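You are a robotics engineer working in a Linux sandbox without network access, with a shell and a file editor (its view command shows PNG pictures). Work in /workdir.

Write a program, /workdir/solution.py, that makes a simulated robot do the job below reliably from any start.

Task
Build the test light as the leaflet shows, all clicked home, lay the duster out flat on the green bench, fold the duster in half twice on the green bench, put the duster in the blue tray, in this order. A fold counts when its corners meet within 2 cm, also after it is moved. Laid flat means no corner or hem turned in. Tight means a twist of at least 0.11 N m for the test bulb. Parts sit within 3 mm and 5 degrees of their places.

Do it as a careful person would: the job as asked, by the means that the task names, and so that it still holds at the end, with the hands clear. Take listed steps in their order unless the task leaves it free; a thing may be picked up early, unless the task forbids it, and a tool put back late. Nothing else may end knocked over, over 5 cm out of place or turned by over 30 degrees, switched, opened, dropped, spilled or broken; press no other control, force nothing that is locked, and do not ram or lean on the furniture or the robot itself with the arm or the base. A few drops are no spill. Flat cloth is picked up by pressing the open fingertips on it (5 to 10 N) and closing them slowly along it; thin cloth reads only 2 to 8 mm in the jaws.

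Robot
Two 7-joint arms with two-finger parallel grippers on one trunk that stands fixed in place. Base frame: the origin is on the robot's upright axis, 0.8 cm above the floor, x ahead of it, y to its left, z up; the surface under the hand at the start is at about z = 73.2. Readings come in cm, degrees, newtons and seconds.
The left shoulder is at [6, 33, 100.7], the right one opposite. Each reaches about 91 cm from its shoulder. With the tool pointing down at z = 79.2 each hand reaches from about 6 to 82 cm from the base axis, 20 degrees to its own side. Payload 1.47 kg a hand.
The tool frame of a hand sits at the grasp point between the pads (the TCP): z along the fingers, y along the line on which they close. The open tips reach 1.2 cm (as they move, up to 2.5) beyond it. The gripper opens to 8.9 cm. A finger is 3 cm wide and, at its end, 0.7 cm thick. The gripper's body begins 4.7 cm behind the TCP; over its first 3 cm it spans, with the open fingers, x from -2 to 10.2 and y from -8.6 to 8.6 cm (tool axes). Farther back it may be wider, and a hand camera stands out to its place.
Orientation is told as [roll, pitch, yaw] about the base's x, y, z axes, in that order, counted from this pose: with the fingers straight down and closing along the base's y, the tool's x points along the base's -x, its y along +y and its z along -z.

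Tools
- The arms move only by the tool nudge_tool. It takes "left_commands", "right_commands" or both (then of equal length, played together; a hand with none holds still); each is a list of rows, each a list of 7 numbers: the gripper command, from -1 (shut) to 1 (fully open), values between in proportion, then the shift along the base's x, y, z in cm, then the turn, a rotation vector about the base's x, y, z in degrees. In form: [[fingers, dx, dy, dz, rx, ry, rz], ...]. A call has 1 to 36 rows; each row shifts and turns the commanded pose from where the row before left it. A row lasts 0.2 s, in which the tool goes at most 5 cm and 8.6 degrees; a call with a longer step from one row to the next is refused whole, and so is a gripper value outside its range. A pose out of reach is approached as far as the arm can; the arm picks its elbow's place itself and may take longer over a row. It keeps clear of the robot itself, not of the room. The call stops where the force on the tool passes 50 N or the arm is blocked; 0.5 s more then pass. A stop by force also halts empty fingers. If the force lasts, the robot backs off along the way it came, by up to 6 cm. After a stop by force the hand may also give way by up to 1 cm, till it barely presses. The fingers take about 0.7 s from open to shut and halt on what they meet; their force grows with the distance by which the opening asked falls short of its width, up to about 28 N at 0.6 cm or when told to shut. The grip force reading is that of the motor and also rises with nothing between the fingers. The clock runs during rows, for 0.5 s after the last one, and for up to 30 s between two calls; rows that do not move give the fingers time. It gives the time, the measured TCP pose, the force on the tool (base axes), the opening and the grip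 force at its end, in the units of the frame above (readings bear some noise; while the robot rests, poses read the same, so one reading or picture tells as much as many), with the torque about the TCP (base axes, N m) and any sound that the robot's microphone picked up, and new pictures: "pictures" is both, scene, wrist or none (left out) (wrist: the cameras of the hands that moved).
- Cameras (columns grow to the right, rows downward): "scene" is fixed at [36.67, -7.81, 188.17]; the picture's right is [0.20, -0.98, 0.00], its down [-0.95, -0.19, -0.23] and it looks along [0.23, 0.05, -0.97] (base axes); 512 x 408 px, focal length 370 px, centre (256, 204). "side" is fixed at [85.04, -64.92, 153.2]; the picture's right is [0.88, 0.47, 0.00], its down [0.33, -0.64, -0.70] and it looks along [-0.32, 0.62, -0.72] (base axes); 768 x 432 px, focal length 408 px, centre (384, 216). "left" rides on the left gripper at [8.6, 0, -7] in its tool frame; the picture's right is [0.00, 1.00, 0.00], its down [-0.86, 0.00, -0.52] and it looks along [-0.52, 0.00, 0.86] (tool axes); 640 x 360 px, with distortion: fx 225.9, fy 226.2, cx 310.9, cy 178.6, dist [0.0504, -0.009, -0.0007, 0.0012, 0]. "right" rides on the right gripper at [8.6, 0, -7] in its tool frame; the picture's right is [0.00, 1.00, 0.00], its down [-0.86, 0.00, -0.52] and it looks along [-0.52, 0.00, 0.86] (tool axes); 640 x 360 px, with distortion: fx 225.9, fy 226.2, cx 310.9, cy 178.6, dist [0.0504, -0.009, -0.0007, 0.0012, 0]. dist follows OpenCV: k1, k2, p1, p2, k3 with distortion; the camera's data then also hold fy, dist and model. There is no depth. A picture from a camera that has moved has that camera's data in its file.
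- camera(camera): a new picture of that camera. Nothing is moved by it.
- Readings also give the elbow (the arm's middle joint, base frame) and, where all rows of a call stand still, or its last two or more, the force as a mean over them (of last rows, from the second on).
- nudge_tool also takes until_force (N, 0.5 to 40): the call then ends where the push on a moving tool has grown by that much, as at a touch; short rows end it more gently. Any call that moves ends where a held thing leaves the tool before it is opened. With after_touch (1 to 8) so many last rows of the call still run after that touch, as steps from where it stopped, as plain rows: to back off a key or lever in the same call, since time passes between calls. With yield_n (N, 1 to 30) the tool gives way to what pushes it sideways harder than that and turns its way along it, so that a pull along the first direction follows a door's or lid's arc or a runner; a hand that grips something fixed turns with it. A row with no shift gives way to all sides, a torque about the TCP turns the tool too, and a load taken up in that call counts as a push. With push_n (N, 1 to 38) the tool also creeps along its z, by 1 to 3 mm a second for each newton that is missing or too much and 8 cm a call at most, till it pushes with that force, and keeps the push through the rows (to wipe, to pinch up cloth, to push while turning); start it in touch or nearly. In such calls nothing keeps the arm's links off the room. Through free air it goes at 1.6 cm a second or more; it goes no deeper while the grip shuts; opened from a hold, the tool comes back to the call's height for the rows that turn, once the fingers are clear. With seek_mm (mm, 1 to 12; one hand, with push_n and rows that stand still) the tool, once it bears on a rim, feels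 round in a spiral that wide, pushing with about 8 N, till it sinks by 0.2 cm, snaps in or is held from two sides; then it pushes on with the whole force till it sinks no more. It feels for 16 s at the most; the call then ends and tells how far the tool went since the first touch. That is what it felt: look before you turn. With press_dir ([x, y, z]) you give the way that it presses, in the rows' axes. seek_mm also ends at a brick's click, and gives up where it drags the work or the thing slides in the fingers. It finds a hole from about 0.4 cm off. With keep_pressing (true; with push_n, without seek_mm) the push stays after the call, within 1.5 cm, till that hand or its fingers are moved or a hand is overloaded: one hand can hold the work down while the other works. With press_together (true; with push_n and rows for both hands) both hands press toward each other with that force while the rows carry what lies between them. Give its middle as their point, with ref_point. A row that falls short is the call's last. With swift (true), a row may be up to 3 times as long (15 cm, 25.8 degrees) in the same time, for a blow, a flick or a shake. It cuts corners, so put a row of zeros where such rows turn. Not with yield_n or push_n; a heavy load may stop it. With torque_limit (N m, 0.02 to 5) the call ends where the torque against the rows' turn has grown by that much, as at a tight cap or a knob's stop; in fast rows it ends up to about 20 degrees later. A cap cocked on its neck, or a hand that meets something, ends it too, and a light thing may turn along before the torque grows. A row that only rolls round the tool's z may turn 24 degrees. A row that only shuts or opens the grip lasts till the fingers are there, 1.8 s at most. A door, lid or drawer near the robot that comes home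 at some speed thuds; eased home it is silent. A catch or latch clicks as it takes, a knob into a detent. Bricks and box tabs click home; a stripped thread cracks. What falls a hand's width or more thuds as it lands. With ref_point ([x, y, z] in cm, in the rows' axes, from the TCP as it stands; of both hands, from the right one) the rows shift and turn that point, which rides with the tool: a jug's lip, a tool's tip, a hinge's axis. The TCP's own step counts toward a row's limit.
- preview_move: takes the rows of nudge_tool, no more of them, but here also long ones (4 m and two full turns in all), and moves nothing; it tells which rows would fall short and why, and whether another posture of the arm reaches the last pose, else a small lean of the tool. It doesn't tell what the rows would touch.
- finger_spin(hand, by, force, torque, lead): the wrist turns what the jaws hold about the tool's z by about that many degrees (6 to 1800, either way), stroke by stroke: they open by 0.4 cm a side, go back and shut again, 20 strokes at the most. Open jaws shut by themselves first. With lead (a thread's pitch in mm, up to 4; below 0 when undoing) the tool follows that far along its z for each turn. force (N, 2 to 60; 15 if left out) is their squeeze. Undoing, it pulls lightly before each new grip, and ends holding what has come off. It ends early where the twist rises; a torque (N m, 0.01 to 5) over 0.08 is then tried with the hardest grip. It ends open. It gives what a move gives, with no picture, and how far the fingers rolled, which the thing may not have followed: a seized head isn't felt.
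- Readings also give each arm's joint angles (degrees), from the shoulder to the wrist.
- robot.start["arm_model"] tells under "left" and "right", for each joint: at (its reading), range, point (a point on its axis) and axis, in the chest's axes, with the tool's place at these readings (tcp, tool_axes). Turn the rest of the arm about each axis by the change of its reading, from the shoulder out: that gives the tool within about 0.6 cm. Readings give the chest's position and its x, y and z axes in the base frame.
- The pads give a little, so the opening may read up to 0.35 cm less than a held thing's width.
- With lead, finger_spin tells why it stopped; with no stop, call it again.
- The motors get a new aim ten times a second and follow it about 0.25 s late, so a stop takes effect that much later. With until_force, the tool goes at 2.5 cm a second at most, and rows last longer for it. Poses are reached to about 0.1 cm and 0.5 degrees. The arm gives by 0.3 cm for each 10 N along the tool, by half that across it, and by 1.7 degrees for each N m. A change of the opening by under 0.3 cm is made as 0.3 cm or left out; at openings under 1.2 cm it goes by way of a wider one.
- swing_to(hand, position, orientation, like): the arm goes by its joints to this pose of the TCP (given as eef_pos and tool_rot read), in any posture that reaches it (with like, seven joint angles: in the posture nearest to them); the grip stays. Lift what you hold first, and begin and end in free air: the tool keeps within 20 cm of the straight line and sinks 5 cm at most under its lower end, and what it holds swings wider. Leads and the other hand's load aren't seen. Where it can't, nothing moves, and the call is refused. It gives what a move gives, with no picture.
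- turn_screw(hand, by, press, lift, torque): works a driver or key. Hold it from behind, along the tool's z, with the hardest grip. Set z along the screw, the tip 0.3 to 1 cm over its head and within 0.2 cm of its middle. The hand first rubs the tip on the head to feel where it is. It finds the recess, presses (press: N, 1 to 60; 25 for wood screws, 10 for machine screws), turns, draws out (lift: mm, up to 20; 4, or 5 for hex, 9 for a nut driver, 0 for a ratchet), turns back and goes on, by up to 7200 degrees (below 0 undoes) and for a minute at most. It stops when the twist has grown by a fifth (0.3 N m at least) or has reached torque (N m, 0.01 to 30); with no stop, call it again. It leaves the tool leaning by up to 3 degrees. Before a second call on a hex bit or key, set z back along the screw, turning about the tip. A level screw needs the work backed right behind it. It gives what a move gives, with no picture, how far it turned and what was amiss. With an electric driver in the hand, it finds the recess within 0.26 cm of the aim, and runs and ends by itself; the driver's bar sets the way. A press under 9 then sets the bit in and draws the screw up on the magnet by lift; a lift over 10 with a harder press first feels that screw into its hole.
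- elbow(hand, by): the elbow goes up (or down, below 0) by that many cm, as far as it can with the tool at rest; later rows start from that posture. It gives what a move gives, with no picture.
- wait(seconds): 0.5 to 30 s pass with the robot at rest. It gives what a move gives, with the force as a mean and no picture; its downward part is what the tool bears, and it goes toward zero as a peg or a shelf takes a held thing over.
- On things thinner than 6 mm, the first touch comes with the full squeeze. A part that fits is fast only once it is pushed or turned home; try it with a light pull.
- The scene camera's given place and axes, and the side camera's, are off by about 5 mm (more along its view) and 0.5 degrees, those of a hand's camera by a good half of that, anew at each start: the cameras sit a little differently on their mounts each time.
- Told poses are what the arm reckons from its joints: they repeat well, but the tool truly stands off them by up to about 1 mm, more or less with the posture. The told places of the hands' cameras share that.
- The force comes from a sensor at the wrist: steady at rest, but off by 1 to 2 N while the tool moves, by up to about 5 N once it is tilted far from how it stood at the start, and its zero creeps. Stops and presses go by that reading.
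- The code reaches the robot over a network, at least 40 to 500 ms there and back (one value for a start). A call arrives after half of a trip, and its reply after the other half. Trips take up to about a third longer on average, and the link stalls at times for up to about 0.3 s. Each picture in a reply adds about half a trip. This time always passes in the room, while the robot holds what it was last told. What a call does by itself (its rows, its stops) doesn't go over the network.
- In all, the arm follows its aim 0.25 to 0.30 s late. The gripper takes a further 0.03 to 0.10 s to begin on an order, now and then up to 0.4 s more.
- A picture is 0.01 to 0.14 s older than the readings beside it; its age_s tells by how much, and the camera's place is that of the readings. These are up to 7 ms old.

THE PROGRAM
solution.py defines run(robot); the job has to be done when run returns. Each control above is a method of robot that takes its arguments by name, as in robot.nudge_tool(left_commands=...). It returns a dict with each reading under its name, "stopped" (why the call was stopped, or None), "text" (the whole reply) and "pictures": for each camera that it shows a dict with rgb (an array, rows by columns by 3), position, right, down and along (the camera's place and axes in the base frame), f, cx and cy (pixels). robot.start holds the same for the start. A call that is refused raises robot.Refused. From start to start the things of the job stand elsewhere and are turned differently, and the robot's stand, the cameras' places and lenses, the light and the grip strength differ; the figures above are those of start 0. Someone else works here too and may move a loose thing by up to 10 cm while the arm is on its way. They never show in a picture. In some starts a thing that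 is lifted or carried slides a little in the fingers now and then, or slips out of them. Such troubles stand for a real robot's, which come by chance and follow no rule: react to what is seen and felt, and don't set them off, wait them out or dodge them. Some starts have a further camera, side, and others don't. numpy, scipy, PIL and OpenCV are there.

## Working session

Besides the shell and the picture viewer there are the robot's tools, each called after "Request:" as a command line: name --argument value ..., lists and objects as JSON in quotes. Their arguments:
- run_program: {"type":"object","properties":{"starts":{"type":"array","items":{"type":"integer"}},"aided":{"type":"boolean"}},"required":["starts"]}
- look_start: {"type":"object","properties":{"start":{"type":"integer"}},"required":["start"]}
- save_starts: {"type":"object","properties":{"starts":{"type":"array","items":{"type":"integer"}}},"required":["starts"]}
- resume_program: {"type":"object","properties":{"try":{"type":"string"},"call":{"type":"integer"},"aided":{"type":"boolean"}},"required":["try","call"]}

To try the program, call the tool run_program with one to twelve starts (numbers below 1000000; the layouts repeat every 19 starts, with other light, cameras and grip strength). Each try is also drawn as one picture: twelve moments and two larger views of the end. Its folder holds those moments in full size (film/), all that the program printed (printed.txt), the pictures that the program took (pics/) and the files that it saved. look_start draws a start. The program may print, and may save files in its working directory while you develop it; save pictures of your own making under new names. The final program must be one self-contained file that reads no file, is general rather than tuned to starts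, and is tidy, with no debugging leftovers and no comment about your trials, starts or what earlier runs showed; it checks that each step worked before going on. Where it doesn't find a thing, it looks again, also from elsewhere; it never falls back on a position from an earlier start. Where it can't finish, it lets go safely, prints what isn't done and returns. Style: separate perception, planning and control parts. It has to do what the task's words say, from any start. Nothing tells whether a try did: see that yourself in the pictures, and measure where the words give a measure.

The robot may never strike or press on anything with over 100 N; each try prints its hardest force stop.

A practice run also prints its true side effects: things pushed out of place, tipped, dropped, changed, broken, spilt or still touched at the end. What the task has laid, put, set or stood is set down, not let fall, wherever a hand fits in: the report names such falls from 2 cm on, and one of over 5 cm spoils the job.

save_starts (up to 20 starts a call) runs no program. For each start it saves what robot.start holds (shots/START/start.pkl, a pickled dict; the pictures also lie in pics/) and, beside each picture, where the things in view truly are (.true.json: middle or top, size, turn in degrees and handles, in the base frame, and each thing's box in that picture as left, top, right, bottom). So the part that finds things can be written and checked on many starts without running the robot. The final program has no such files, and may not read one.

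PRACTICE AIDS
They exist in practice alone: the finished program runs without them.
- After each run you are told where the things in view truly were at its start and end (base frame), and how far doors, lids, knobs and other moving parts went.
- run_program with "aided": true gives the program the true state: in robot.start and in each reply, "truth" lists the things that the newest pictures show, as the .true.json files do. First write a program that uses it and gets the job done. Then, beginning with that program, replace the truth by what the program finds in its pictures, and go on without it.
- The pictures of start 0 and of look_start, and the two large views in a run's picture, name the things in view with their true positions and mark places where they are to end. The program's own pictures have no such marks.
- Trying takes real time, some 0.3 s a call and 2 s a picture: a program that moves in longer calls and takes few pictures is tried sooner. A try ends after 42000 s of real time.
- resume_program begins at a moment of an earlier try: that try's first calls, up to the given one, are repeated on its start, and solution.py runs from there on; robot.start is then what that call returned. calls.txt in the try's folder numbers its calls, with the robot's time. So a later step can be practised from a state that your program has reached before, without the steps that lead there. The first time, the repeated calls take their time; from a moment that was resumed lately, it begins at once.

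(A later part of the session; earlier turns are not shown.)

Request:
run_program --starts '[7,10,11,14,17,26,29,30,33,36,12,28]' --aided true

```text
start 7: the program ran to its end; ended at 287 s after 150 calls; force stops 0; side effects: none; picture: runs/098_start7/film.png
truly, at the start (base frame, cm): skirt ring middle [37.2, 1.5, 74.5], turned 119.0 degrees; bulb holder middle [36.5, -6.6, 75.6], turned 66.0 degrees; test bulb middle [56.5, -0.3, 75.5], turned -125.0 degrees; switch module middle [43.1, -7.6, 74.8], turned 42.0 degrees; fuse bridge middle [68.3, -15.0, 74.3], turned 59.0 degrees; pilot neon middle [60.3, -22.5, 74.3], turned -152.0 degrees; probe terminal middle [60.8, -13.8, 74.3], turned -110.0 degrees; duster middle [45.6, 19.7, 75.5], its own corners [[35.0, 22.8, 73.7], [42.5, 15.8, 73.7], [50.0, 7.5, 74.9], [48.8, 27.8, 73.8]], 32% lying open; green bench top [67.4, -26.0, 73.6], turned -79.0 degrees; blue tray top [39.1, 43.4, 74.0], turned -79.0 degrees; solder reel middle [56.4, -40.3, 77.9], turned -79.0 degrees; folded beige shorts middle [53.7, -43.4, 76.0], turned -78.0 degrees; folded beige shorts middle [52.1, -45.2, 74.4], turned -81.0 degrees; red tape middle [51.6, -49.8, 77.8], turned -79.0 degrees; dish middle [75.7, -42.7, 74.7], turned -79.0 degrees; blue tray middle [39.1, 43.4, 75.0], turned -79.0 degrees
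truly, at the end (base frame, cm): skirt ring middle [37.2, 1.5, 74.5], turned 119.0 degrees; bulb holder middle [36.5, -6.6, 75.6], turned 66.0 degrees; test bulb middle [56.5, -0.3, 75.5], turned -125.0 degrees; switch module middle [43.1, -7.6, 74.8], turned 42.0 degrees; fuse bridge middle [68.3, -15.0, 74.3], turned 59.0 degrees; pilot neon middle [60.3, -22.5, 74.3], turned -152.0 degrees; probe terminal middle [60.8, -13.8, 74.3], turned -110.0 degrees; duster middle [45.7, 20.6, 73.8], its own corners [[50.7, 34.4, 73.7], [50.5, 7.5, 73.7], [53.2, 7.1, 73.7], [51.7, 33.0, 74.2]], 53% lying open; green bench top [67.4, -26.0, 73.6], turned -79.0 degrees; blue tray top [39.1, 43.4, 74.0], turned -79.0 degrees; red tape middle [51.6, -49.8, 77.8], turned -79.0 degrees; folded beige shorts middle [53.7, -43.4, 76.0], turned -78.0 degrees; solder reel middle [56.4, -40.3, 77.9], turned -79.0 degrees; folded beige shorts middle [52.1, -45.2, 74.4], turned -81.0 degrees; dish middle [75.7, -42.7, 74.7], turned -79.0 degrees; blue tray middle [39.1, 43.4, 75.0], turned -79.0 degrees

start 10: the program ran to its end; ended at 500 s after 231 calls; force stops 0; side effects: none; picture: runs/098_start10/film.png
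truly, at the start (base frame, cm): skirt ring middle [42.9, -14.4, 73.9], turned -165.0 degrees; bulb holder middle [73.3, -5.7, 75.0], turned 55.0 degrees; test bulb middle [46.6, 0.5, 75.0], turned 160.0 degrees; switch module middle [69.5, -13.2, 74.2], turned 115.0 degrees; fuse bridge middle [62.4, 3.1, 73.7], turned 36.0 degrees; pilot neon middle [49.5, -9.0, 73.7], turned 156.0 degrees; probe terminal middle [60.5, -23.7, 73.7], turned 92.0 degrees; duster middle [54.9, 20.9, 74.7], its own corners [[49.1, 29.4, 73.1], [50.1, 19.6, 73.2], [55.7, 14.1, 75.4], [60.2, 25.5, 73.1]], 30% lying open; green bench top [65.2, -29.4, 73.0], turned -98.0 degrees; blue tray top [61.2, 45.5, 73.4], turned -98.0 degrees; solder reel middle [50.1, -39.3, 77.4], turned -98.0 degrees; folded beige shorts middle [46.5, -41.3, 75.4], turned -97.0 degrees; folded beige shorts middle [44.5, -42.5, 73.8], turned -100.0 degrees; leaflet middle [89.4, -8.0, 86.3], turned -93.0 degrees; red tape middle [42.4, -46.7, 77.2], turned -98.0 degrees; dish middle [67.5, -47.9, 74.1], turned -98.0 degrees
truly, at the end (base frame, cm): skirt ring middle [42.9, -14.4, 73.9], turned -165.0 degrees; bulb holder middle [73.3, -5.7, 75.0], turned 55.0 degrees; test bulb middle [48.3, -2.0, 75.0], turned -58.0 degrees; switch module middle [69.5, -13.2, 74.2], turned 115.0 degrees; fuse bridge middle [63.4, 1.0, 73.7], turned -9.0 degrees; pilot neon middle [49.5, -9.0, 73.7], turned 156.0 degrees; probe terminal middle [60.5, -23.7, 73.7], turned 92.0 degrees; duster middle [61.5, 18.3, 73.2], its own corners [[58.2, 33.4, 73.1], [51.4, 7.8, 74.3], [52.3, 6.9, 73.1], [60.2, 32.9, 73.1]], 53% lying open; green bench top [65.2, -29.4, 73.0], turned -98.0 degrees; blue tray top [61.2, 45.5, 73.4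], turned -98.0 degrees; red tape middle [42.4, -46.7, 77.2], turned -98.0 degrees; folded beige shorts middle [46.5, -41.3, 75.4], turned -97.0 degrees; solder reel middle [50.1, -39.3, 77.4], turned -98.0 degrees; folded beige shorts middle [44.5, -42.5, 73.8], turned -100.0 degrees; dish middle [67.5, -47.9, 74.1], turned -98.0 degrees; grey shorts middle [45.4, -83.5, 76.4], its own corners (two of the hem, then the upper outer ends) [[41.1, -81.8, 73.2], [40.1, -94.8, 73.2], [50.4, -96.2, 73.6], [55.1, -81.9, 73.3]], the middle of its top edge [46.4, -91.3, 73.2], 18% lying open

start 11: the program ran to its end; ended at 425 s after 243 calls; force stops 0; side effects: none; picture: runs/098_start11/film.png
truly, at the start (base frame, cm): skirt ring middle [35.9, -21.2, 75.3], turned 96.0 degrees; bulb holder middle [44.4, -2.1, 76.4], turned -153.0 degrees; test bulb middle [34.5, -3.5, 76.4], turned 70.0 degrees; switch module middle [68.8, -32.8, 75.6], turned 175.0 degrees; fuse bridge middle [61.7, -29.8, 75.1], turned 31.0 degrees; pilot neon middle [65.5, -24.1, 75.1], turned 109.0 degrees; probe terminal middle [40.8, -16.2, 75.1], turned 130.0 degrees; duster middle [57.9, 16.5, 75.9], its own corners [[50.1, 24.4, 75.3], [51.9, 14.6, 74.6], [54.8, 2.4, 76.8], [66.1, 21.0, 74.5]], 36% lying open; green bench top [59.5, -35.9, 74.4], turned -101.0 degrees; blue tray top [59.2, 39.1, 74.8], turned -101.0 degrees; solder reel middle [43.9, -45.1, 78.8], turned -101.0 degrees; folded beige shorts middle [40.2, -46.9, 76.8], turned -100.0 degrees; folded beige shorts middle [38.0, -48.0, 75.2], turned -103.0 degrees; red tape middle [35.8, -52.1, 78.6], turned -101.0 degrees
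truly, at the end (base frame, cm): skirt ring middle [35.9, -21.2, 75.3], turned 96.0 degrees; bulb holder middle [44.4, -2.1, 76.4], turned -153.0 degrees; test bulb middle [34.5, -3.5, 76.4], turned 70.0 degrees; switch module middle [68.8, -32.8, 75.6], turned 175.0 degrees; fuse bridge middle [61.7, -29.8, 75.1], turned 31.0 degrees; pilot neon middle [65.5, -24.1, 75.1], turned 109.0 degrees; probe terminal middle [40.8, -16.2, 75.1], turned 130.0 degrees; duster middle [56.4, 7.5, 74.6], its own corners [[65.3, 20.2, 74.5], [63.2, 20.4, 74.5], [60.3, -6.7, 74.5], [60.8, -4.9, 74.5]], 52% lying open; green bench top [59.5, -35.9, 74.4], turned -101.0 degrees; blue tray top [59.2, 39.1, 74.8], turned -101.0 degrees; red tape middle [35.8, -52.1, 78.6], turned -101.0 degrees; solder reel middle [43.9, -45.1, 78.8], turned -101.0 degrees; folded beige shorts middle [40.2, -46.9, 76.8], turned -100.0 degrees; folded beige shorts middle [38.0, -48.0, 75.2], turned -103.0 degrees; dish middle [60.8, -54.6, 75.5], turned -101.0 degrees; blue tray middle [59.2, 39.1, 75.8], turned -101.0 degrees

start 14: the program ran to its end; ended at 137 s after 84 calls; force stops 0; side effects: none; picture: runs/098_start14/film.png
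truly, at the start (base frame, cm): skirt ring middle [37.0, -24.7, 75.6], turned 80.0 degrees; bulb holder middle [64.5, -8.6, 76.7], turned -143.0 degrees; test bulb middle [70.1, -20.8, 76.6], turned 147.0 degrees; switch module middle [44.7, -21.5, 75.9], turned -136.0 degrees; fuse bridge middle [71.9, -13.7, 75.4], turned -174.0 degrees; pilot neon middle [58.8, -35.2, 75.4], turned -47.0 degrees; probe terminal middle [67.3, -30.9, 75.4], turned -88.0 degrees; duster middle [55.6, 7.5, 76.3], its own corners [[47.0, 13.5, 74.8], [50.4, 4.1, 74.8], [54.2, -4.2, 76.1], [63.9, 14.2, 74.8]], 32% lying open; green bench top [65.5, -41.6, 74.7], turned -94.0 degrees; blue tray top [55.8, 32.8, 75.1], turned -94.0 degrees; solder reel middle [51.2, -52.6, 79.1], turned -94.0 degrees; folded beige shorts middle [47.7, -55.0, 77.2], turned -93.0 degrees; folded beige shorts middle [45.8, -56.3, 75.5], turned -95.0 degrees; red tape middle [44.1, -60.6, 78.9], turned -94.0 degrees; dish middle [69.2, -59.9, 75.8], turned -94.0 degrees; blue tray middle [55.8, 32.8, 76.1], turned -94.0 degrees
truly, at the end (base frame, cm): skirt ring middle [37.0, -24.7, 75.6], turned 80.0 degrees; bulb holder middle [64.5, -8.6, 76.7], turned -143.0 degrees; test bulb middle [70.1, -20.8, 76.6], turned 147.0 degrees; switch module middle [44.7, -21.5, 75.9], turned -136.0 degrees; fuse bridge middle [71.9, -13.7, 75.4], turned -174.0 degrees; pilot neon middle [58.8, -35.2, 75.4], turned -47.0 degrees; probe terminal middle [67.3, -30.9, 75.4], turned -88.0 degrees; duster middle [49.5, 3.4, 75.2], its own corners [[37.4, 17.6, 74.8], [37.0, -9.2, 74.9], [60.0, -9.9, 74.8], [63.9, 14.6, 75.0]], 82% lying open; green bench top [65.5, -41.6, 74.7], turned -94.0 degrees; blue tray top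 [55.8, 32.8, 75.1], turned -94.0 degrees; red tape middle [44.1, -60.6, 78.9], turned -94.0 degrees; folded beige shorts middle [47.7, -55.0, 77.2], turned -93.0 degrees; folded beige shorts middle [45.8, -56.3, 75.5], turned -95.0 degrees; solder reel middle [51.2, -52.6, 79.1], turned -94.0 degrees

start 17: the program ran to its end; ended at 435 s after 214 calls; force stops 0; side effects: wl duster is still touched; picture: runs/098_start17/film.png
truly, at the start (base frame, cm): skirt ring middle [47.5, -20.7, 75.0], turned -105.0 degrees; bulb holder middle [44.0, -10.1, 76.1], turned 86.0 degrees; test bulb middle [66.4, -5.6, 78.0], turned -78.0 degrees; switch module middle [49.1, -14.3, 75.2], turned -2.0 degrees; fuse bridge middle [70.8, 1.2, 74.8], turned 74.0 degrees; pilot neon middle [49.3, -0.8, 74.8], turned -160.0 degrees; probe terminal middle [47.4, -4.8, 74.8], turned -27.0 degrees; duster middle [58.9, 19.4, 75.6], its own corners [[50.6, 23.6, 74.1], [56.0, 15.1, 74.2], [63.3, 19.4, 76.8], [64.8, 29.7, 74.2]], 29% lying open; green bench top [72.4, -30.2, 74.1], turned -90.0 degrees; blue tray top [57.7, 43.3, 74.5], turned -90.0 degrees; solder reel middle [58.9, -42.2, 78.4], turned -90.0 degrees; folded beige shorts middle [55.6, -44.7, 76.5], turned -89.0 degrees; folded beige shorts middle [53.8, -46.2, 74.8], turned -92.0 degrees; red tape middle [52.4, -50.7, 78.2], turned -90.0 degrees; blue tray middle [57.7, 43.3, 75.5], turned -90.0 degrees
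truly, at the end (base frame, cm): skirt ring middle [47.5, -20.7, 75.0], turned -105.0 degrees; bulb holder middle [44.0, -10.1, 76.1], turned 86.0 degrees; test bulb middle [66.4, -5.6, 78.0], turned -78.0 degrees; switch module middle [52.9, -18.0, 75.2], turned -3.0 degrees; fuse bridge middle [73.1, -1.6, 74.8], turned 66.0 degrees; pilot neon middle [49.5, -1.5, 74.8], turned -71.0 degrees; probe terminal middle [47.4, -4.8, 74.8], turned -27.0 degrees; duster middle [65.6, 16.1, 79.5], its own corners [[67.7, 27.9, 86.4], [65.2, 1.1, 86.2], [51.6, 12.6, 74.1], [67.6, 26.9, 86.9]], 36% lying open; green bench top [72.4, -30.2, 74.1], turned -90.0 degrees; blue tray top [57.7, 43.3, 74.5], turned -90.0 degrees; blue tray middle [57.7, 43.3, 75.5], turned -90.0 degrees; leaflet middle [92.3, -7.5, 87.3], turned -95.0 degrees

start 26: the program ran to its end; ended at 363 s after 181 calls; force stops 0; side effects: wl duster is still touched; picture: runs/098_start26/film.png
truly, at the start (base frame, cm): skirt ring middle [47.0, 3.4, 75.6], turned 119.0 degrees; bulb holder middle [46.3, -4.8, 76.7], turned 66.0 degrees; test bulb middle [66.3, 1.5, 76.5], turned -125.0 degrees; switch module middle [52.9, -5.7, 75.8], turned 42.0 degrees; fuse bridge middle [78.1, -13.1, 75.4], turned 59.0 degrees; pilot neon middle [70.1, -20.6, 75.4], turned -152.0 degrees; probe terminal middle [70.7, -11.9, 75.4], turned -110.0 degrees; duster middle [55.4, 21.6, 76.5], its own corners [[44.8, 24.7, 74.8], [52.3, 17.6, 74.8], [59.9, 9.3, 75.9], [58.6, 29.7, 74.8]], 32% lying open; green bench top [77.3, -24.1, 74.7], turned -79.0 degrees; blue tray top [48.9, 45.3, 75.1], turned -79.0 degrees; solder reel middle [66.2, -38.4, 79.0], turned -79.0 degrees; folded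 beige shorts middle [63.5, -41.6, 77.1], turned -78.0 degrees; folded beige shorts middle [61.9, -43.4, 75.4], turned -81.0 degrees; red tape middle [61.4, -48.0, 78.8], turned -79.0 degrees; blue tray middle [48.9, 45.3, 76.1], turned -79.0 degrees
truly, at the end (base frame, cm): skirt ring middle [46.9, 0.6, 75.6], turned 126.0 degrees; bulb holder middle [45.2, -13.3, 76.7], turned 67.0 degrees; test bulb middle [66.3, 1.4, 76.6], turned -128.0 degrees; switch module middle [52.9, -5.7, 75.8], turned 42.0 degrees; fuse bridge middle [78.1, -13.1, 75.4], turned 59.0 degrees; pilot neon middle [70.1, -20.6, 75.4], turned -152.0 degrees; probe terminal middle [70.7, -11.9, 75.4], turned -110.0 degrees; duster middle [51.8, 10.3, 77.6], its own corners [[53.2, 6.8, 74.8], [59.7, 5.8, 88.7], [51.7, 1.3, 74.7], [39.3, 20.7, 74.7]], 35% lying open; green bench top [77.3, -24.1, 74.7], turned -79.0 degrees; blue tray top [48.9, 45.3, 75.1], turned -79.0 degrees; blue tray middle [48.9, 45.3, 76.1], turned -79.0 degrees; leaflet middle [92.0, 7.4, 87.9], turned -76.0 degrees

start 29: the program ran to its end; ended at 372 s after 210 calls; force stops 0; side effects: none; picture: runs/098_start29/film.png
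truly, at the start (base frame, cm): skirt ring middle [42.9, -14.4, 73.9], turned -165.0 degrees; bulb holder middle [73.3, -5.7, 75.0], turned 55.0 degrees; test bulb middle [46.6, 0.5, 74.9], turned 160.0 degrees; switch module middle [69.5, -13.2, 74.2], turned 115.0 degrees; fuse bridge middle [62.4, 3.1, 73.7], turned 36.0 degrees; pilot neon middle [49.5, -9.0, 73.7], turned 156.0 degrees; probe terminal middle [60.5, -23.7, 73.7], turned 92.0 degrees; duster middle [54.9, 20.9, 74.7], its own corners [[49.1, 29.4, 73.1], [50.1, 19.6, 73.2], [55.7, 14.1, 75.4], [60.2, 25.5, 73.1]], 30% lying open; green bench top [65.2, -29.4, 73.0], turned -98.0 degrees; blue tray top [61.2, 45.5, 73.4], turned -98.0 degrees; solder reel middle [50.1, -39.3, 77.3], turned -98.0 degrees; folded beige shorts middle [46.5, -41.3, 75.4], turned -97.0 degrees; folded beige shorts middle [44.5, -42.5, 73.8], turned -100.0 degrees; red tape middle [42.4, -46.7, 77.2], turned -98.0 degrees
truly, at the end (base frame, cm): skirt ring middle [42.9, -14.4, 73.9], turned -165.0 degrees; bulb holder middle [73.3, -5.7, 75.0], turned 55.0 degrees; test bulb middle [48.6, -1.6, 74.9], turned -60.0 degrees; switch module middle [69.5, -13.2, 74.2], turned 115.0 degrees; fuse bridge middle [63.8, -0.3, 73.7], turned -27.0 degrees; pilot neon middle [49.5, -9.0, 73.7], turned 156.0 degrees; probe terminal middle [60.5, -23.7, 73.7], turned 92.0 degrees; duster middle [53.1, 18.8, 73.2], its own corners [[46.9, 32.2, 73.1], [46.1, 4.8, 73.1], [47.9, 4.9, 73.1], [47.2, 32.3, 73.1]], 51% lying open; green bench top [65.2, -29.4, 73.0], turned -98.0 degrees; blue tray top [61.2, 45.5, 73.4], turned -98.0 degrees; red tape middle [42.4, -46.7, 77.2], turned -98.0 degrees; folded beige shorts middle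 [46.5, -41.3, 75.4], turned -97.0 degrees; solder reel middle [50.1, -39.3, 77.3], turned -98.0 degrees; folded beige shorts middle [44.5, -42.5, 73.8], turned -100.0 degrees; dish middle [67.5, -47.9, 74.1], turned -98.0 degrees; grey shorts middle [45.4, -83.5, 76.4], its own corners (two of the hem, then the upper outer ends) [[41.1, -81.8, 73.1], [40.1, -94.8, 73.1], [50.4, -96.2, 73.6], [55.1, -81.9, 73.2]], the middle of its top edge [46.4, -91.3, 73.1], 18% lying open

start 30: the program ran to its end; ended at 285 s after 171 calls; force stops 0; side effects: none; picture: runs/098_start30/film.png
truly, at the start (base frame, cm): skirt ring middle [35.9, -21.2, 75.0], turned 96.0 degrees; bulb holder middle [44.4, -2.1, 76.1], turned -153.0 degrees; test bulb middle [34.5, -3.5, 76.0], turned 70.0 degrees; switch module middle [68.8, -32.8, 75.2], turned 175.0 degrees; fuse bridge middle [61.7, -29.8, 74.8], turned 31.0 degrees; pilot neon middle [65.5, -24.1, 74.8], turned 109.0 degrees; probe terminal middle [40.8, -16.2, 74.8], turned 130.0 degrees; duster middle [57.9, 16.5, 75.6], its own corners [[50.1, 24.4, 75.0], [51.9, 14.6, 74.2], [54.8, 2.4, 76.5], [66.1, 21.0, 74.2]], 36% lying open; green bench top [59.5, -35.9, 74.1], turned -101.0 degrees; blue tray top [59.2, 39.1, 74.5], turned -101.0 degrees; solder reel middle [43.9, -45.1, 78.4], turned -101.0 degrees; folded beige shorts middle [40.2, -46.9, 76.5], turned -100.0 degrees; folded beige shorts middle [38.0, -48.0, 74.8], turned -103.0 degrees; red tape middle [35.8, -52.1, 78.3], turned -101.0 degrees; blue tray middle [59.2, 39.1, 75.5], turned -101.0 degrees
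truly, at the end (base frame, cm): skirt ring middle [35.9, -21.2, 75.0], turned 96.0 degrees; bulb holder middle [44.4, -2.1, 76.1], turned -153.0 degrees; test bulb middle [34.5, -3.5, 76.0], turned 70.0 degrees; switch module middle [68.8, -32.8, 75.2], turned 175.0 degrees; fuse bridge middle [61.7, -29.8, 74.8], turned 31.0 degrees; pilot neon middle [65.5, -24.1, 74.8], turned 109.0 degrees; probe terminal middle [40.8, -16.2, 74.8], turned 130.0 degrees; duster middle [63.9, 14.9, 74.4], its own corners [[59.2, 28.8, 74.2], [58.5, 28.3, 74.5], [55.5, 2.4, 74.2], [57.7, 1.9, 74.1]], 50% lying open; green bench top [59.5, -35.9, 74.1], turned -101.0 degrees; blue tray top [59.2, 39.1, 74.5], turned -101.0 degrees; red tape middle [35.8, -52.1, 78.3], turned -101.0 degrees; solder reel middle [43.9, -45.1, 78.4], turned -101.0 degrees; folded beige shorts middle [40.2, -46.9, 76.5], turned -100.0 degrees; folded beige shorts middle [38.0, -48.0, 74.8], turned -103.0 degrees; blue tray middle [59.2, 39.1, 75.5], turned -101.0 degrees; dish middle [60.8, -54.6, 75.2], turned -101.0 degrees

start 33: the program ran to its end; ended at 385 s after 216 calls; force stops 0; side effects: none; picture: runs/098_start33/film.png
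truly, at the start (base frame, cm): skirt ring middle [37.0, -24.7, 75.1], turned 80.0 degrees; bulb holder middle [64.5, -8.6, 76.2], turned -143.0 degrees; test bulb middle [70.1, -20.8, 76.1], turned 147.0 degrees; switch module middle [44.7, -21.5, 75.4], turned -136.0 degrees; fuse bridge middle [71.9, -13.7, 74.9], turned -174.0 degrees; pilot neon middle [58.7, -35.2, 74.9], turned -47.0 degrees; probe terminal middle [67.3, -30.9, 74.9], turned -88.0 degrees; duster middle [55.6, 7.5, 75.8], its own corners [[47.0, 13.5, 74.3], [50.4, 4.1, 74.3], [54.2, -4.2, 75.6], [63.9, 14.2, 74.3]], 32% lying open; green bench top [65.5, -41.6, 74.2], turned -94.0 degrees; blue tray top [55.8, 32.8, 74.6], turned -94.0 degrees; blue tray middle [55.8, 32.8, 75.6], turned -94.0 degrees; solder reel middle [51.2, -52.6, 78.6], turned -94.0 degrees; folded beige shorts middle [47.7, -55.0, 76.7], turned -93.0 degrees; folded beige shorts middle [45.8, -56.3, 75.0], turned -95.0 degrees; red tape middle [44.1, -60.6, 78.4], turned -94.0 degrees
truly, at the end (base frame, cm): skirt ring middle [37.0, -24.7, 75.1], turned 80.0 degrees; bulb holder middle [65.1, -9.8, 76.2], turned -166.0 degrees; test bulb middle [70.1, -20.8, 76.1], turned 147.0 degrees; switch module middle [44.7, -21.5, 75.4], turned -136.0 degrees; fuse bridge middle [71.9, -13.7, 74.9], turned -174.0 degrees; pilot neon middle [58.7, -35.2, 74.9], turned -47.0 degrees; probe terminal middle [67.3, -30.9, 74.9], turned -88.0 degrees; duster middle [54.5, 2.1, 74.5], its own corners [[47.6, 15.9, 74.3], [48.0, -10.6, 74.5], [47.9, -10.6, 74.3], [49.9, 16.4, 74.3]], 52% lying open; green bench top [65.5, -41.6, 74.2], turned -94.0 degrees; blue tray top [55.8, 32.8, 74.6], turned -94.0 degrees; red tape middle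 [44.1, -60.6, 78.4], turned -94.0 degrees; folded beige shorts middle [47.7, -55.0, 76.7], turned -93.0 degrees; folded beige shorts middle [45.8, -56.3, 75.0], turned -95.0 degrees; solder reel middle [51.2, -52.6, 78.6], turned -94.0 degrees; blue tray middle [55.8, 32.8, 75.6], turned -94.0 degrees; leaflet middle [86.7, -14.3, 87.5], turned -96.0 degrees

start 36: the program ran to its end; ended at 449 s after 224 calls; force stops 0; side effects: none; picture: runs/098_start36/film.png
truly, at the start (base frame, cm): skirt ring middle [47.5, -20.7, 75.0], turned -105.0 degrees; bulb holder middle [44.0, -10.1, 76.1], turned 86.0 degrees; test bulb middle [66.4, -5.6, 78.0], turned -78.0 degrees; switch module middle [49.1, -14.3, 75.2], turned -2.0 degrees; fuse bridge middle [70.8, 1.2, 74.8], turned 74.0 degrees; pilot neon middle [49.3, -0.8, 74.8], turned -160.0 degrees; probe terminal middle [47.4, -4.8, 74.8], turned -27.0 degrees; duster middle [58.9, 19.4, 75.6], its own corners [[50.6, 23.6, 74.1], [56.0, 15.1, 74.2], [63.3, 19.4, 76.9], [64.8, 29.7, 74.2]], 29% lying open; green bench top [72.4, -30.2, 74.1], turned -90.0 degrees; blue tray top [57.7, 43.3, 74.5], turned -90.0 degrees; blue tray middle [57.7, 43.3, 75.5], turned -90.0 degrees; solder reel middle [58.9, -42.2, 78.4], turned -90.0 degrees; folded beige shorts middle [55.6, -44.7, 76.5], turned -89.0 degrees; folded beige shorts middle [53.8, -46.2, 74.8], turned -92.0 degrees; red tape middle [52.4, -50.7, 78.2], turned -90.0 degrees
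truly, at the end (base frame, cm): skirt ring middle [47.5, -20.7, 75.0], turned -105.0 degrees; bulb holder middle [44.0, -10.1, 76.1], turned 86.0 degrees; test bulb middle [66.4, -5.6, 78.0], turned -78.0 degrees; switch module middle [49.1, -14.3, 75.2], turned -2.0 degrees; fuse bridge middle [71.0, 0.9, 74.8], turned 69.0 degrees; pilot neon middle [54.1, -14.1, 74.8], turned -70.0 degrees; probe terminal middle [47.3, -5.0, 74.8], turned -117.0 degrees; duster middle [60.6, 15.9, 74.3], its own corners [[50.8, 27.7, 74.1], [56.3, 2.5, 74.1], [57.8, 1.5, 74.1], [52.7, 28.4, 74.1]], 51% lying open; green bench top [72.4, -30.2, 74.1], turned -90.0 degrees; blue tray top [57.7, 43.3, 74.5], turned -90.0 degrees; red tape middle [52.4, -50.7, 78.2], turned -90.0 degrees; folded beige shorts middle [55.6, -44.7, 76.5], turned -89.0 degrees; solder reel middle [58.9, -42.2, 78.4], turned -90.0 degrees; folded beige shorts middle [53.8, -46.2, 74.8], turned -92.0 degrees; blue tray middle [57.7, 43.3, 75.5], turned -90.0 degrees; dish middle [77.4, -48.2, 75.2], turned -90.0 degrees

start 12: the program ran to its end; ended at 362 s after 189 calls; force stops 0; side effects: none; picture: runs/098_start12/film.png
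truly, at the start (base frame, cm): skirt ring middle [38.7, -24.3, 74.6], turned -28.0 degrees; bulb holder middle [60.7, -13.9, 75.7], turned -117.0 degrees; test bulb middle [69.2, -13.1, 75.6], turned 78.0 degrees; switch module middle [48.0, -17.3, 74.9], turned -175.0 degrees; fuse bridge middle [55.5, 4.9, 74.4], turned 29.0 degrees; pilot neon middle [69.2, -2.9, 74.4], turned -84.0 degrees; probe terminal middle [38.8, -2.8, 74.4], turned 172.0 degrees; duster middle [53.1, 16.5, 75.4], its own corners [[43.3, 20.3, 73.8], [48.2, 11.2, 73.8], [52.7, 5.4, 73.8], [59.4, 22.8, 73.9]], 35% lying open; green bench top [69.0, -25.7, 73.7], turned -79.0 degrees; blue tray top [40.4, 43.6, 74.1], turned -79.0 degrees; solder reel middle [58.0, -40.0, 78.0], turned -79.0 degrees; folded beige shorts middle [55.2, -43.2, 76.1], turned -78.0 degrees; blue tray middle [40.4, 43.6, 75.1], turned -79.0 degrees; folded beige shorts middle [53.7, -45.0, 74.5], turned -81.0 degrees; red tape middle [53.2, -49.6, 77.9], turned -79.0 degrees
truly, at the end (base frame, cm): skirt ring middle [38.7, -24.3, 74.6], turned -28.0 degrees; bulb holder middle [60.7, -13.9, 75.7], turned -117.0 degrees; test bulb middle [69.2, -13.1, 75.6], turned 78.0 degrees; switch module middle [48.0, -17.3, 74.9], turned -175.0 degrees; fuse bridge middle [64.2, 4.6, 74.4], turned 34.0 degrees; pilot neon middle [69.2, -2.9, 74.4], turned -84.0 degrees; probe terminal middle [30.4, -5.1, 74.4], turned -85.0 degrees; duster middle [41.1, 10.2, 74.0], its own corners [[51.6, 20.5, 73.8], [41.5, -4.5, 74.2], [44.4, -4.1, 74.0], [50.9, 22.0, 73.9]], 49% lying open; green bench top [69.0, -25.7, 73.7], turned -79.0 degrees; blue tray top [40.4, 43.6, 74.1], turned -79.0 degrees; red tape middle [53.2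, -49.6, 77.9], turned -79.0 degrees; folded beige shorts middle [55.2, -43.2, 76.1], turned -78.0 degrees; solder reel middle [58.0, -40.0, 78.0], turned -79.0 degrees; folded beige shorts middle [53.7, -45.0, 74.5], turned -81.0 degrees; dish middle [77.3, -42.4, 74.8], turned -79.0 degrees; grey shorts middle [68.2, -83.3, 77.1], its own corners (two of the hem, then the upper outer ends) [[63.5, -83.1, 73.9], [66.8, -95.7, 73.9], [77.1, -93.6, 74.3], [76.8, -78.6, 73.9]], the middle of its top edge [71.6, -90.4, 73.9], 18% lying open

start 28: the program ran to its end; ended at 444 s after 197 calls; force stops 0; side effects: none; picture: runs/098_start28/film.png
truly, at the start (base frame, cm): skirt ring middle [46.0, -1.6, 74.9], turned -144.0 degrees; bulb holder middle [36.9, -9.4, 76.0], turned 153.0 degrees; test bulb middle [67.5, -9.0, 76.0], turned -64.0 degrees; switch module middle [44.0, 12.4, 75.2], turned -145.0 degrees; fuse bridge middle [73.1, -0.4, 74.7], turned 132.0 degrees; pilot neon middle [60.5, -20.3, 74.7], turned 128.0 degrees; probe terminal middle [68.5, -22.6, 74.7], turned 56.0 degrees; duster middle [60.7, 22.8, 75.9], its own corners [[53.8, 29.5, 74.8], [56.8, 21.3, 74.3], [60.6, 17.7, 77.5], [65.5, 29.3, 74.1]], 26% lying open; green bench top [63.3, -26.4, 74.0], turned -104.0 degrees; blue tray top [66.3, 48.5, 74.4], turned -104.0 degrees; solder reel middle [47.3, -34.9, 78.4], turned -104.0 degrees; folded beige shorts middle [43.5, -36.6, 76.4], turned -103.0 degrees; folded beige shorts middle [41.4, -37.6, 74.8], turned -105.0 degrees; red tape middle [39.0, -41.6, 78.2], turned -104.0 degrees
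truly, at the end (base frame, cm): skirt ring middle [46.0, -1.6, 74.9], turned -144.0 degrees; bulb holder middle [36.9, -9.4, 76.0], turned 153.0 degrees; test bulb middle [67.5, -9.0, 76.0], turned -64.0 degrees; switch module middle [44.0, 12.4, 75.2], turned -145.0 degrees; fuse bridge middle [73.1, -0.4, 74.7], turned 132.0 degrees; pilot neon middle [60.5, -20.3, 74.7], turned 128.0 degrees; probe terminal middle [68.5, -22.6, 74.7], turned 56.0 degrees; duster middle [61.7, 20.2, 74.2], its own corners [[60.5, 35.7, 74.1], [49.5, 10.5, 74.1], [51.2, 9.7, 74.1], [62.1, 34.4, 74.1]], 54% lying open; green bench top [63.3, -26.4, 74.0], turned -104.0 degrees; blue tray top [66.3, 48.5, 74.4], turned -104.0 degrees; red tape middle [39.0, -41.6, 78.2], turned -104.0 degrees; solder reel middle [47.3, -34.9, 78.4], turned -104.0 degrees; folded beige shorts middle [43.5, -36.6, 76.4], turned -103.0 degrees; folded beige shorts middle [41.4, -37.6, 74.8], turned -105.0 degrees; dish middle [63.9, -45.1, 75.1], turned -104.0 degrees; grey shorts middle [38.5, -78.5, 77.4], its own corners (two of the hem, then the upper outer ends) [[34.4, -76.3, 74.2], [32.1, -89.2, 74.2], [42.3, -91.5, 74.6], [48.3, -77.8, 74.3]], the middle of its top edge [38.7, -86.3, 74.2], 18% lying open
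```

```bash
cd /workdir && for d in runs/098*; do grep -E 'RES|Error' $d/log.txt | cut -c6-150 | awk -v k=${d#*start} '{print $0, "  s" k "." NR}'; done | sort | sed 's/RES //; s/[][,]//g'
```

```text
0 0.19 0.72 | e -1.9 0.3 -2.0 0.4 w 13.0 14.2 14.1   s12.1
0 0.2 0.29 | e -2.7 -0.5 -0.9 1.4 w 14.3 14.5 14.1   s7.3
0 0.22 0.25 | e -2.1 -0.4 -1.6 0.2 w 13.5 13.9 13.6   s28.1
0 0.23 0.19 | e -2.3 0.6 0.1 0.0 w 14.1 13.7 11.7   s33.5
0 0.23 0.23 | e -1.8 0.6 -1.6 0.2 w 13.4 13.4 13.2   s36.1
0 0.25 0.25 | e -0.3 0.1 -1.8 -0.1 w 13.2 13.2 13.7   s29.4
0 0.3 0.22 | e -2.3 0.4 -1.4 1.2 w 13.7 13.7 14.1   s11.2
0 0.31 0.35 | e -2.1 0.1 -1.1 0.6 w 13.8 14.1 13.5   s10.3
0 0.36 0.27 it doesn't lie as it should   s17.4
1 0.18 0.41 | e 0.5 0.1 -0.6 1.5 w 13.2 13.8 13.3   s11.3
1 0.2 0.2 | e -1.7 0.1 -1.7 0.1 w 13.1 13.7 13.4   s17.1
1 0.23 0.23 | e -1.2 0.1 0.2 0.2 w 12.5 13.3 12.4   s33.1
1 0.23 0.23 | e -1.8 0.4 -0.8 0.3 w 13.5 13.5 12.7   s36.2
1 0.25 0.25 | e -2.1 -0.1 -1.9 0.4 w 13.6 13.4 13.5   s29.1
1 0.29 0.29 | e -2.9 0.1 0.5 -1.6 w 14.0 12.1 13.1   s12.2
1 0.32 0.32 | e -1.9 -0.2 -1.4 -0.1 w 13.6 13.9 13.5   s28.2
2 0.2 0.23 | e -2.0 0.1 -1.2 0.7 w 13.4 13.7 13.3   s10.1
2 0.22 0.22 | e -2.1 -0.1 -0.3 1.8 w 13.1 13.9 13.9   s11.4
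2 0.23 0.23 | e -2.3 0.2 -1.5 0.0 w 13.9 13.8 13.6   s33.2
2 0.23 0.23 | e -2.3 0.4 -3.0 1.2 w 14.0 14.5 14.2   s36.3
2 0.24 0.24 | e -1.9 -0.1 -1.0 0.9 w 13.5 14.1 13.5   s26.1
2 0.24 0.24 | e -1.9 -0.4 -1.2 0.2 w 13.2 13.9 13.3   s30.1
2 0.25 0.25 | e -2.2 0.1 -1.5 0.1 w 13.8 14.2 13.5   s29.2
2 0.29 0.25 | e -1.3 -0.1 -0.9 -0.1 w 13.1 13.6 13.3   s28.3
2 0.32 0.32 | e -4.4 -0.3 -1.7 -0.8 w 14.1 14.2 13.5   s17.2
3 0.09 0.23 it can't be pinched   s7.1
3 0.09 0.23 | e -26.4 0.6 -25.8 0.1 w 25.9 26.6 26.6   s7.2
3 0.16 0.24 it doesn't lie as it should   s26.2
3 0.19 0.0 it can't be pinched   s33.3
3 0.19 0.0 | e -1.3 0.2 -1.6 0.1 w 13.1 13.8 13.5   s33.4
3 0.2 0.23 | e -2.3 0.3 -1.1 0.8 w 14.1 14.1 13.4   s10.2
3 0.21 0.21 | e -2.0 0.3 -1.3 1.3 w 13.9 13.6 13.1   s36.4
3 0.21 0.25 | e -2.7 0.2 -1.7 -0.2 w 14.4 14.4 13.5   s29.3
3 0.22 0.15 | e -2.0 0.9 -0.5 0.2 w 13.1 13.2 13.9   s11.1
3 0.22 0.22 | e -2.0 -0.6 -1.9 0.1 w 13.6 14.2 14.0   s28.4
3 0.24 0.24 | e -0.7 -0.4 -1.9 0.3 w 12.4 13.3 13.9   s17.3
3 0.28 0.21 | e -2.3 0.1 -0.6 0.6 w 12.5 13.8 13.6   s30.2
```

```bash
cd /workdir
cat > /tmp/e.py <<'EOF'
import sys; sys.path.insert(0,'dev'); from ed import *
sub('55','HEM_RUN + 0.5','HEM_RUN + reach - 0.6')
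sub('55','Nip(4.6, 0.3, 0.8, 8, 0.6)','Nip(4.4, -0.5, 1.6, 8, 0.6)')
sub('55','''                apart = [(bearing(-inward), inward * lean, (lean - 15) / 5) for lean in (16, 22, 29)]
''','''                apart = [(bearing(-inward), inward * lean, 0) for lean in ((0,) if hand.side == "left" else (28,))]
''')
sub('55','''at_height(tips, [PRESS_HEIGHT, 11, *heights]), attitudes, nip.width)''','''at_height(tips, [PRESS_HEIGHT, 11, *heights]), attitudes, nip.width,
                                            np.outer([F1[2]] + [0] * 9, along))''')
sub('80','''        self.release(team, lay, down)
        team.move([raised(hand.pose, 3) for hand in team.hands], clear, step=1.5)
''','''        team.fingers(1.3, 2.5, 4, 5.5, lay.width * 1.8)
        team.move(raised(down, 3), step=1.5)
        pats = [shifted(down, at_height(run * lay.along, rise)) for run in (3, 1.5, 0) for rise in (2, 0.3, -0.25, -0.26, 2)]
        team.move(*pats, clear, opening=1.3, step=1.5)
''')
EOF
python /tmp/e.py; cp dev/v.py dev/v098.py; cat >> dev/edge.py <<'EOF'
def hshot(f,tag):
    ims=[cv2.resize(h.view().rgb[60:360,110:510,::-1],(267,200),interpolation=cv2.INTER_AREA) for h in f.lay.hands]
    cv2.imwrite('shot%03d_%s.png'%(_N[0],tag),np.hstack(ims))
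EOF
cat > dev/v.py <<'EOF'
F1[:]=[2.3,5,5]
def exp(robot):
    f=begin(robot,'074_start10/c126'); d=f.look(); a=bearing(d.axes()[0])
    drag(f,d.middle,np.array([-4,31])-d.middle,az=a+90,w=8,yaw=-90-a); f.folds=[heading(-90)]; d=_l(f); SHOT[0]=hshot
    K=d.corners(); lay=plan_lay(f.scene,f.scene.space(),f.cell.hands,*K,NIPS[1]); f.fold(d,lay,NIPS[1]); _l(f)
EOF
./b.sh
```

```text
(no output)
```

Request:
resume_program --try "074_start10" --call 126 --aided true

```text
start 10: the program ran to its end; ended at 358 s after 47 calls; force stops 0; side effects: none; picture: runs/099_start10/film.png
truly, at the start (base frame, cm): skirt ring middle [42.9, -14.4, 73.9], turned -165.0 degrees; bulb holder middle [73.3, -5.7, 75.0], turned 55.0 degrees; test bulb middle [46.6, 0.5, 75.0], turned 160.0 degrees; switch module middle [69.5, -13.2, 74.2], turned 115.0 degrees; fuse bridge middle [62.4, 3.1, 73.7], turned 36.0 degrees; pilot neon middle [49.5, -9.0, 73.7], turned 156.0 degrees; probe terminal middle [60.5, -23.7, 73.7], turned 92.0 degrees; duster middle [54.9, 20.9, 74.7], its own corners [[49.1, 29.4, 73.1], [50.1, 19.6, 73.2], [55.7, 14.1, 75.4], [60.2, 25.5, 73.1]], 30% lying open; green bench top [65.2, -29.4, 73.0], turned -98.0 degrees; blue tray top [61.2, 45.5, 73.4], turned -98.0 degrees; solder reel middle [50.1, -39.3, 77.4], turned -98.0 degrees; folded beige shorts middle [46.5, -41.3, 75.4], turned -97.0 degrees; folded beige shorts middle [44.5, -42.5, 73.8], turned -100.0 degrees; leaflet middle [89.4, -8.0, 86.3], turned -93.0 degrees; red tape middle [42.4, -46.7, 77.2], turned -98.0 degrees; dish middle [67.5, -47.9, 74.1], turned -98.0 degrees
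truly, at the end (base frame, cm): skirt ring middle [42.9, -14.4, 73.9], turned -165.0 degrees; bulb holder middle [73.3, -5.7, 75.0], turned 55.0 degrees; test bulb middle [47.5, -0.3, 75.0], turned -90.0 degrees; switch module middle [69.5, -13.2, 74.2], turned 115.0 degrees; fuse bridge middle [63.0, 1.5, 73.7], turned 1.0 degrees; pilot neon middle [49.5, -9.0, 73.7], turned 156.0 degrees; probe terminal middle [60.5, -23.7, 73.7], turned 92.0 degrees; duster middle [54.1, 27.7, 73.7], its own corners [[50.2, 35.7, 73.1], [53.9, 34.2, 73.1], [53.7, 33.4, 73.3], [51.6, 34.9, 73.1]], 23% lying open; green bench top [65.2, -29.4, 73.0], turned -98.0 degrees; blue tray top [61.2, 45.5, 73.4], turned -98.0 degrees; red tape middle [42.4, -46.7, 77.2], turned -98.0 degrees; blue tray middle [61.2, 45.5, 74.4], turned -98.0 degrees; folded beige shorts middle [46.5, -41.3, 75.4], turned -97.0 degrees; solder reel middle [50.1, -39.3, 77.4], turned -98.0 degrees; folded beige shorts middle [44.5, -42.5, 73.8], turned -100.0 degrees; dish middle [67.5, -47.9, 74.1], turned -98.0 degrees
```

```bash
cd /workdir && ./cl.sh 099; python dev/shots.py 099
```

```text
== 099_start10 
look 10 #3 f1 0.36 v1 1 a0.99 -7. 28.3 13.4 13.2 27.3 27.6 -6.7 -6.4 -6.7 -6.7 13.5 -13.9 -13.9 13.5
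look 10 #12 f1 0.36 v2 1 a0.99 -4.1 31.2 13.4 13.2 27.3 27.3 -6.7 -6.1 -6.4 -6.6 13.6 -13.7 -13.7 13.7
 lay 1. 0. 91 5 -88 29 c0.1
 order 0 3 2 1
 before #19 al 25.6 25.7 -1.7 -1.7 ac 5.6 5.5 5.8 5.5 z 0.2 0.1 0.1 0.3
 pinch0.55 0.31 #20 al 25.7 25.6 0.1 0.0 ac 5.6 5.5 5.3 4.9 z 0.2 0.1 0.1 0.2
 # 23 nudge_tool STOPPED stopped in row 11 right hand: the held thing left the tool; the commanded pose is now the measured one
 hem-1.3 5.2 -0.7 5.20.2 0.0 #29 al -12.5 -10.8 0.2 0.1 ac 11.8 11.4 5.3 4.6 z 0.1 0.1 11.2 11.1
look 10 #43 f2 4.19 v11 0 a0.85 -7.3 36.2  7.1 14.2  4.2 11.1 -7.6 -6.9 -5.6 -6.4 -3.9 -2.5 -0.3 -0.1
```

View /workdir/m.png

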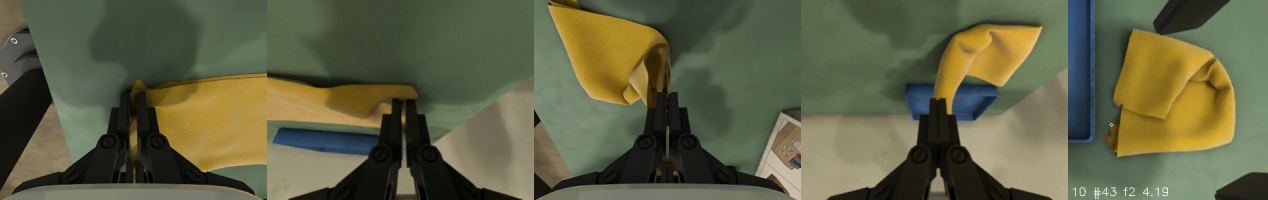

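```bash
cd /workdir
cat > /tmp/e.py <<'EOF'
import sys; sys.path.insert(0,'dev'); from ed import *
sub('55','else (28,)','else (19,)')
sub('55','end + nip.inset * inward','end + (nip.inset - 0.7 * (hand.side == "right" and nip.top > 0.5)) * inward')
sub('55','Nip(4.4, -0.5, 1.6, 8, 0.6)','Nip(4.4, -0.5, 1.4, 8, 0.6)')
EOF
python /tmp/e.py; ./b.sh
```

```text
(no output)
```

Request:
resume_program --try "074_start10" --call 126 --aided true

```text
start 10: the program ran to its end; ended at 351 s after 43 calls; force stops 0; side effects: none; picture: runs/100_start10/film.png
truly, at the start (base frame, cm): skirt ring middle [42.9, -14.4, 73.9], turned -165.0 degrees; bulb holder middle [73.3, -5.7, 75.0], turned 55.0 degrees; test bulb middle [46.6, 0.5, 75.0], turned 160.0 degrees; switch module middle [69.5, -13.2, 74.2], turned 115.0 degrees; fuse bridge middle [62.4, 3.1, 73.7], turned 36.0 degrees; pilot neon middle [49.5, -9.0, 73.7], turned 156.0 degrees; probe terminal middle [60.5, -23.7, 73.7], turned 92.0 degrees; duster middle [54.9, 20.9, 74.7], its own corners [[49.1, 29.4, 73.1], [50.1, 19.6, 73.2], [55.7, 14.1, 75.4], [60.2, 25.5, 73.1]], 30% lying open; green bench top [65.2, -29.4, 73.0], turned -98.0 degrees; blue tray top [61.2, 45.5, 73.4], turned -98.0 degrees; solder reel middle [50.1, -39.3, 77.4], turned -98.0 degrees; folded beige shorts middle [46.5, -41.3, 75.4], turned -97.0 degrees; folded beige shorts middle [44.5, -42.5, 73.8], turned -100.0 degrees; leaflet middle [89.4, -8.0, 86.3], turned -93.0 degrees; red tape middle [42.4, -46.7, 77.2], turned -98.0 degrees; dish middle [67.5, -47.9, 74.1], turned -98.0 degrees
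truly, at the end (base frame, cm): skirt ring middle [42.9, -14.4, 73.9], turned -165.0 degrees; bulb holder middle [73.3, -5.7, 75.0], turned 55.0 degrees; test bulb middle [47.5, -0.3, 75.0], turned -90.0 degrees; switch module middle [69.5, -13.2, 74.2], turned 115.0 degrees; fuse bridge middle [63.0, 1.5, 73.7], turned 1.0 degrees; pilot neon middle [49.5, -9.0, 73.7], turned 156.0 degrees; probe terminal middle [60.5, -23.7, 73.7], turned 92.0 degrees; duster middle [53.0, 20.7, 73.5], its own corners [[49.9, 28.6, 73.1], [48.9, 25.9, 73.4], [49.4, 26.7, 73.5], [47.5, 25.8, 73.1]], 28% lying open; green bench top [65.2, -29.4, 73.0], turned -98.0 degrees; blue tray top [61.2, 45.5, 73.4], turned -98.0 degrees; red tape middle [42.4, -46.7, 77.2], turned -98.0 degrees; folded beige shorts middle [46.5, -41.3, 75.4], turned -97.0 degrees; solder reel middle [50.1, -39.3, 77.4], turned -98.0 degrees; folded beige shorts middle [44.5, -42.5, 73.8], turned -100.0 degrees; blue tray middle [61.2, 45.5, 74.4], turned -98.0 degrees; leaflet middle [89.4, -8.0, 86.3], turned -93.0 degrees
```

```bash
cd /workdir && ./cl.sh 100 | tail -n +4; python dev/shots.py 100
```

```text
 lay 1. 0. 92 5 -87 20 c0.1
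 order 0 3 2 1
 before #19 al 25.4 25.5 -1.8 -1.8 ac 6.1 6.0 6.2 5.9 z 0.2 0.1 0.1 0.3
 pinch0.47 0.43 #20 al 25.2 25.2 0.0 -0.0 ac 5.2 5.2 5.6 5.2 z 0.2 0.1 0.1 0.4
 hem-2.3 -1.4 -2.2 -1.40.2 0.39 #28 al -12.5 -14.7 -0.0 0.0 ac 5.9 3.1 5.8 5.3 z 0.1 0.1 10.8 11.1
look 10 #39 f2 3.69 v10 1 a1.05 -7. 29.4 14.4 13.5 13.1 13.3 -7.7 -4.9 -5.8 -5.0 -2.9 -5.4 -3.4 -4.0
```

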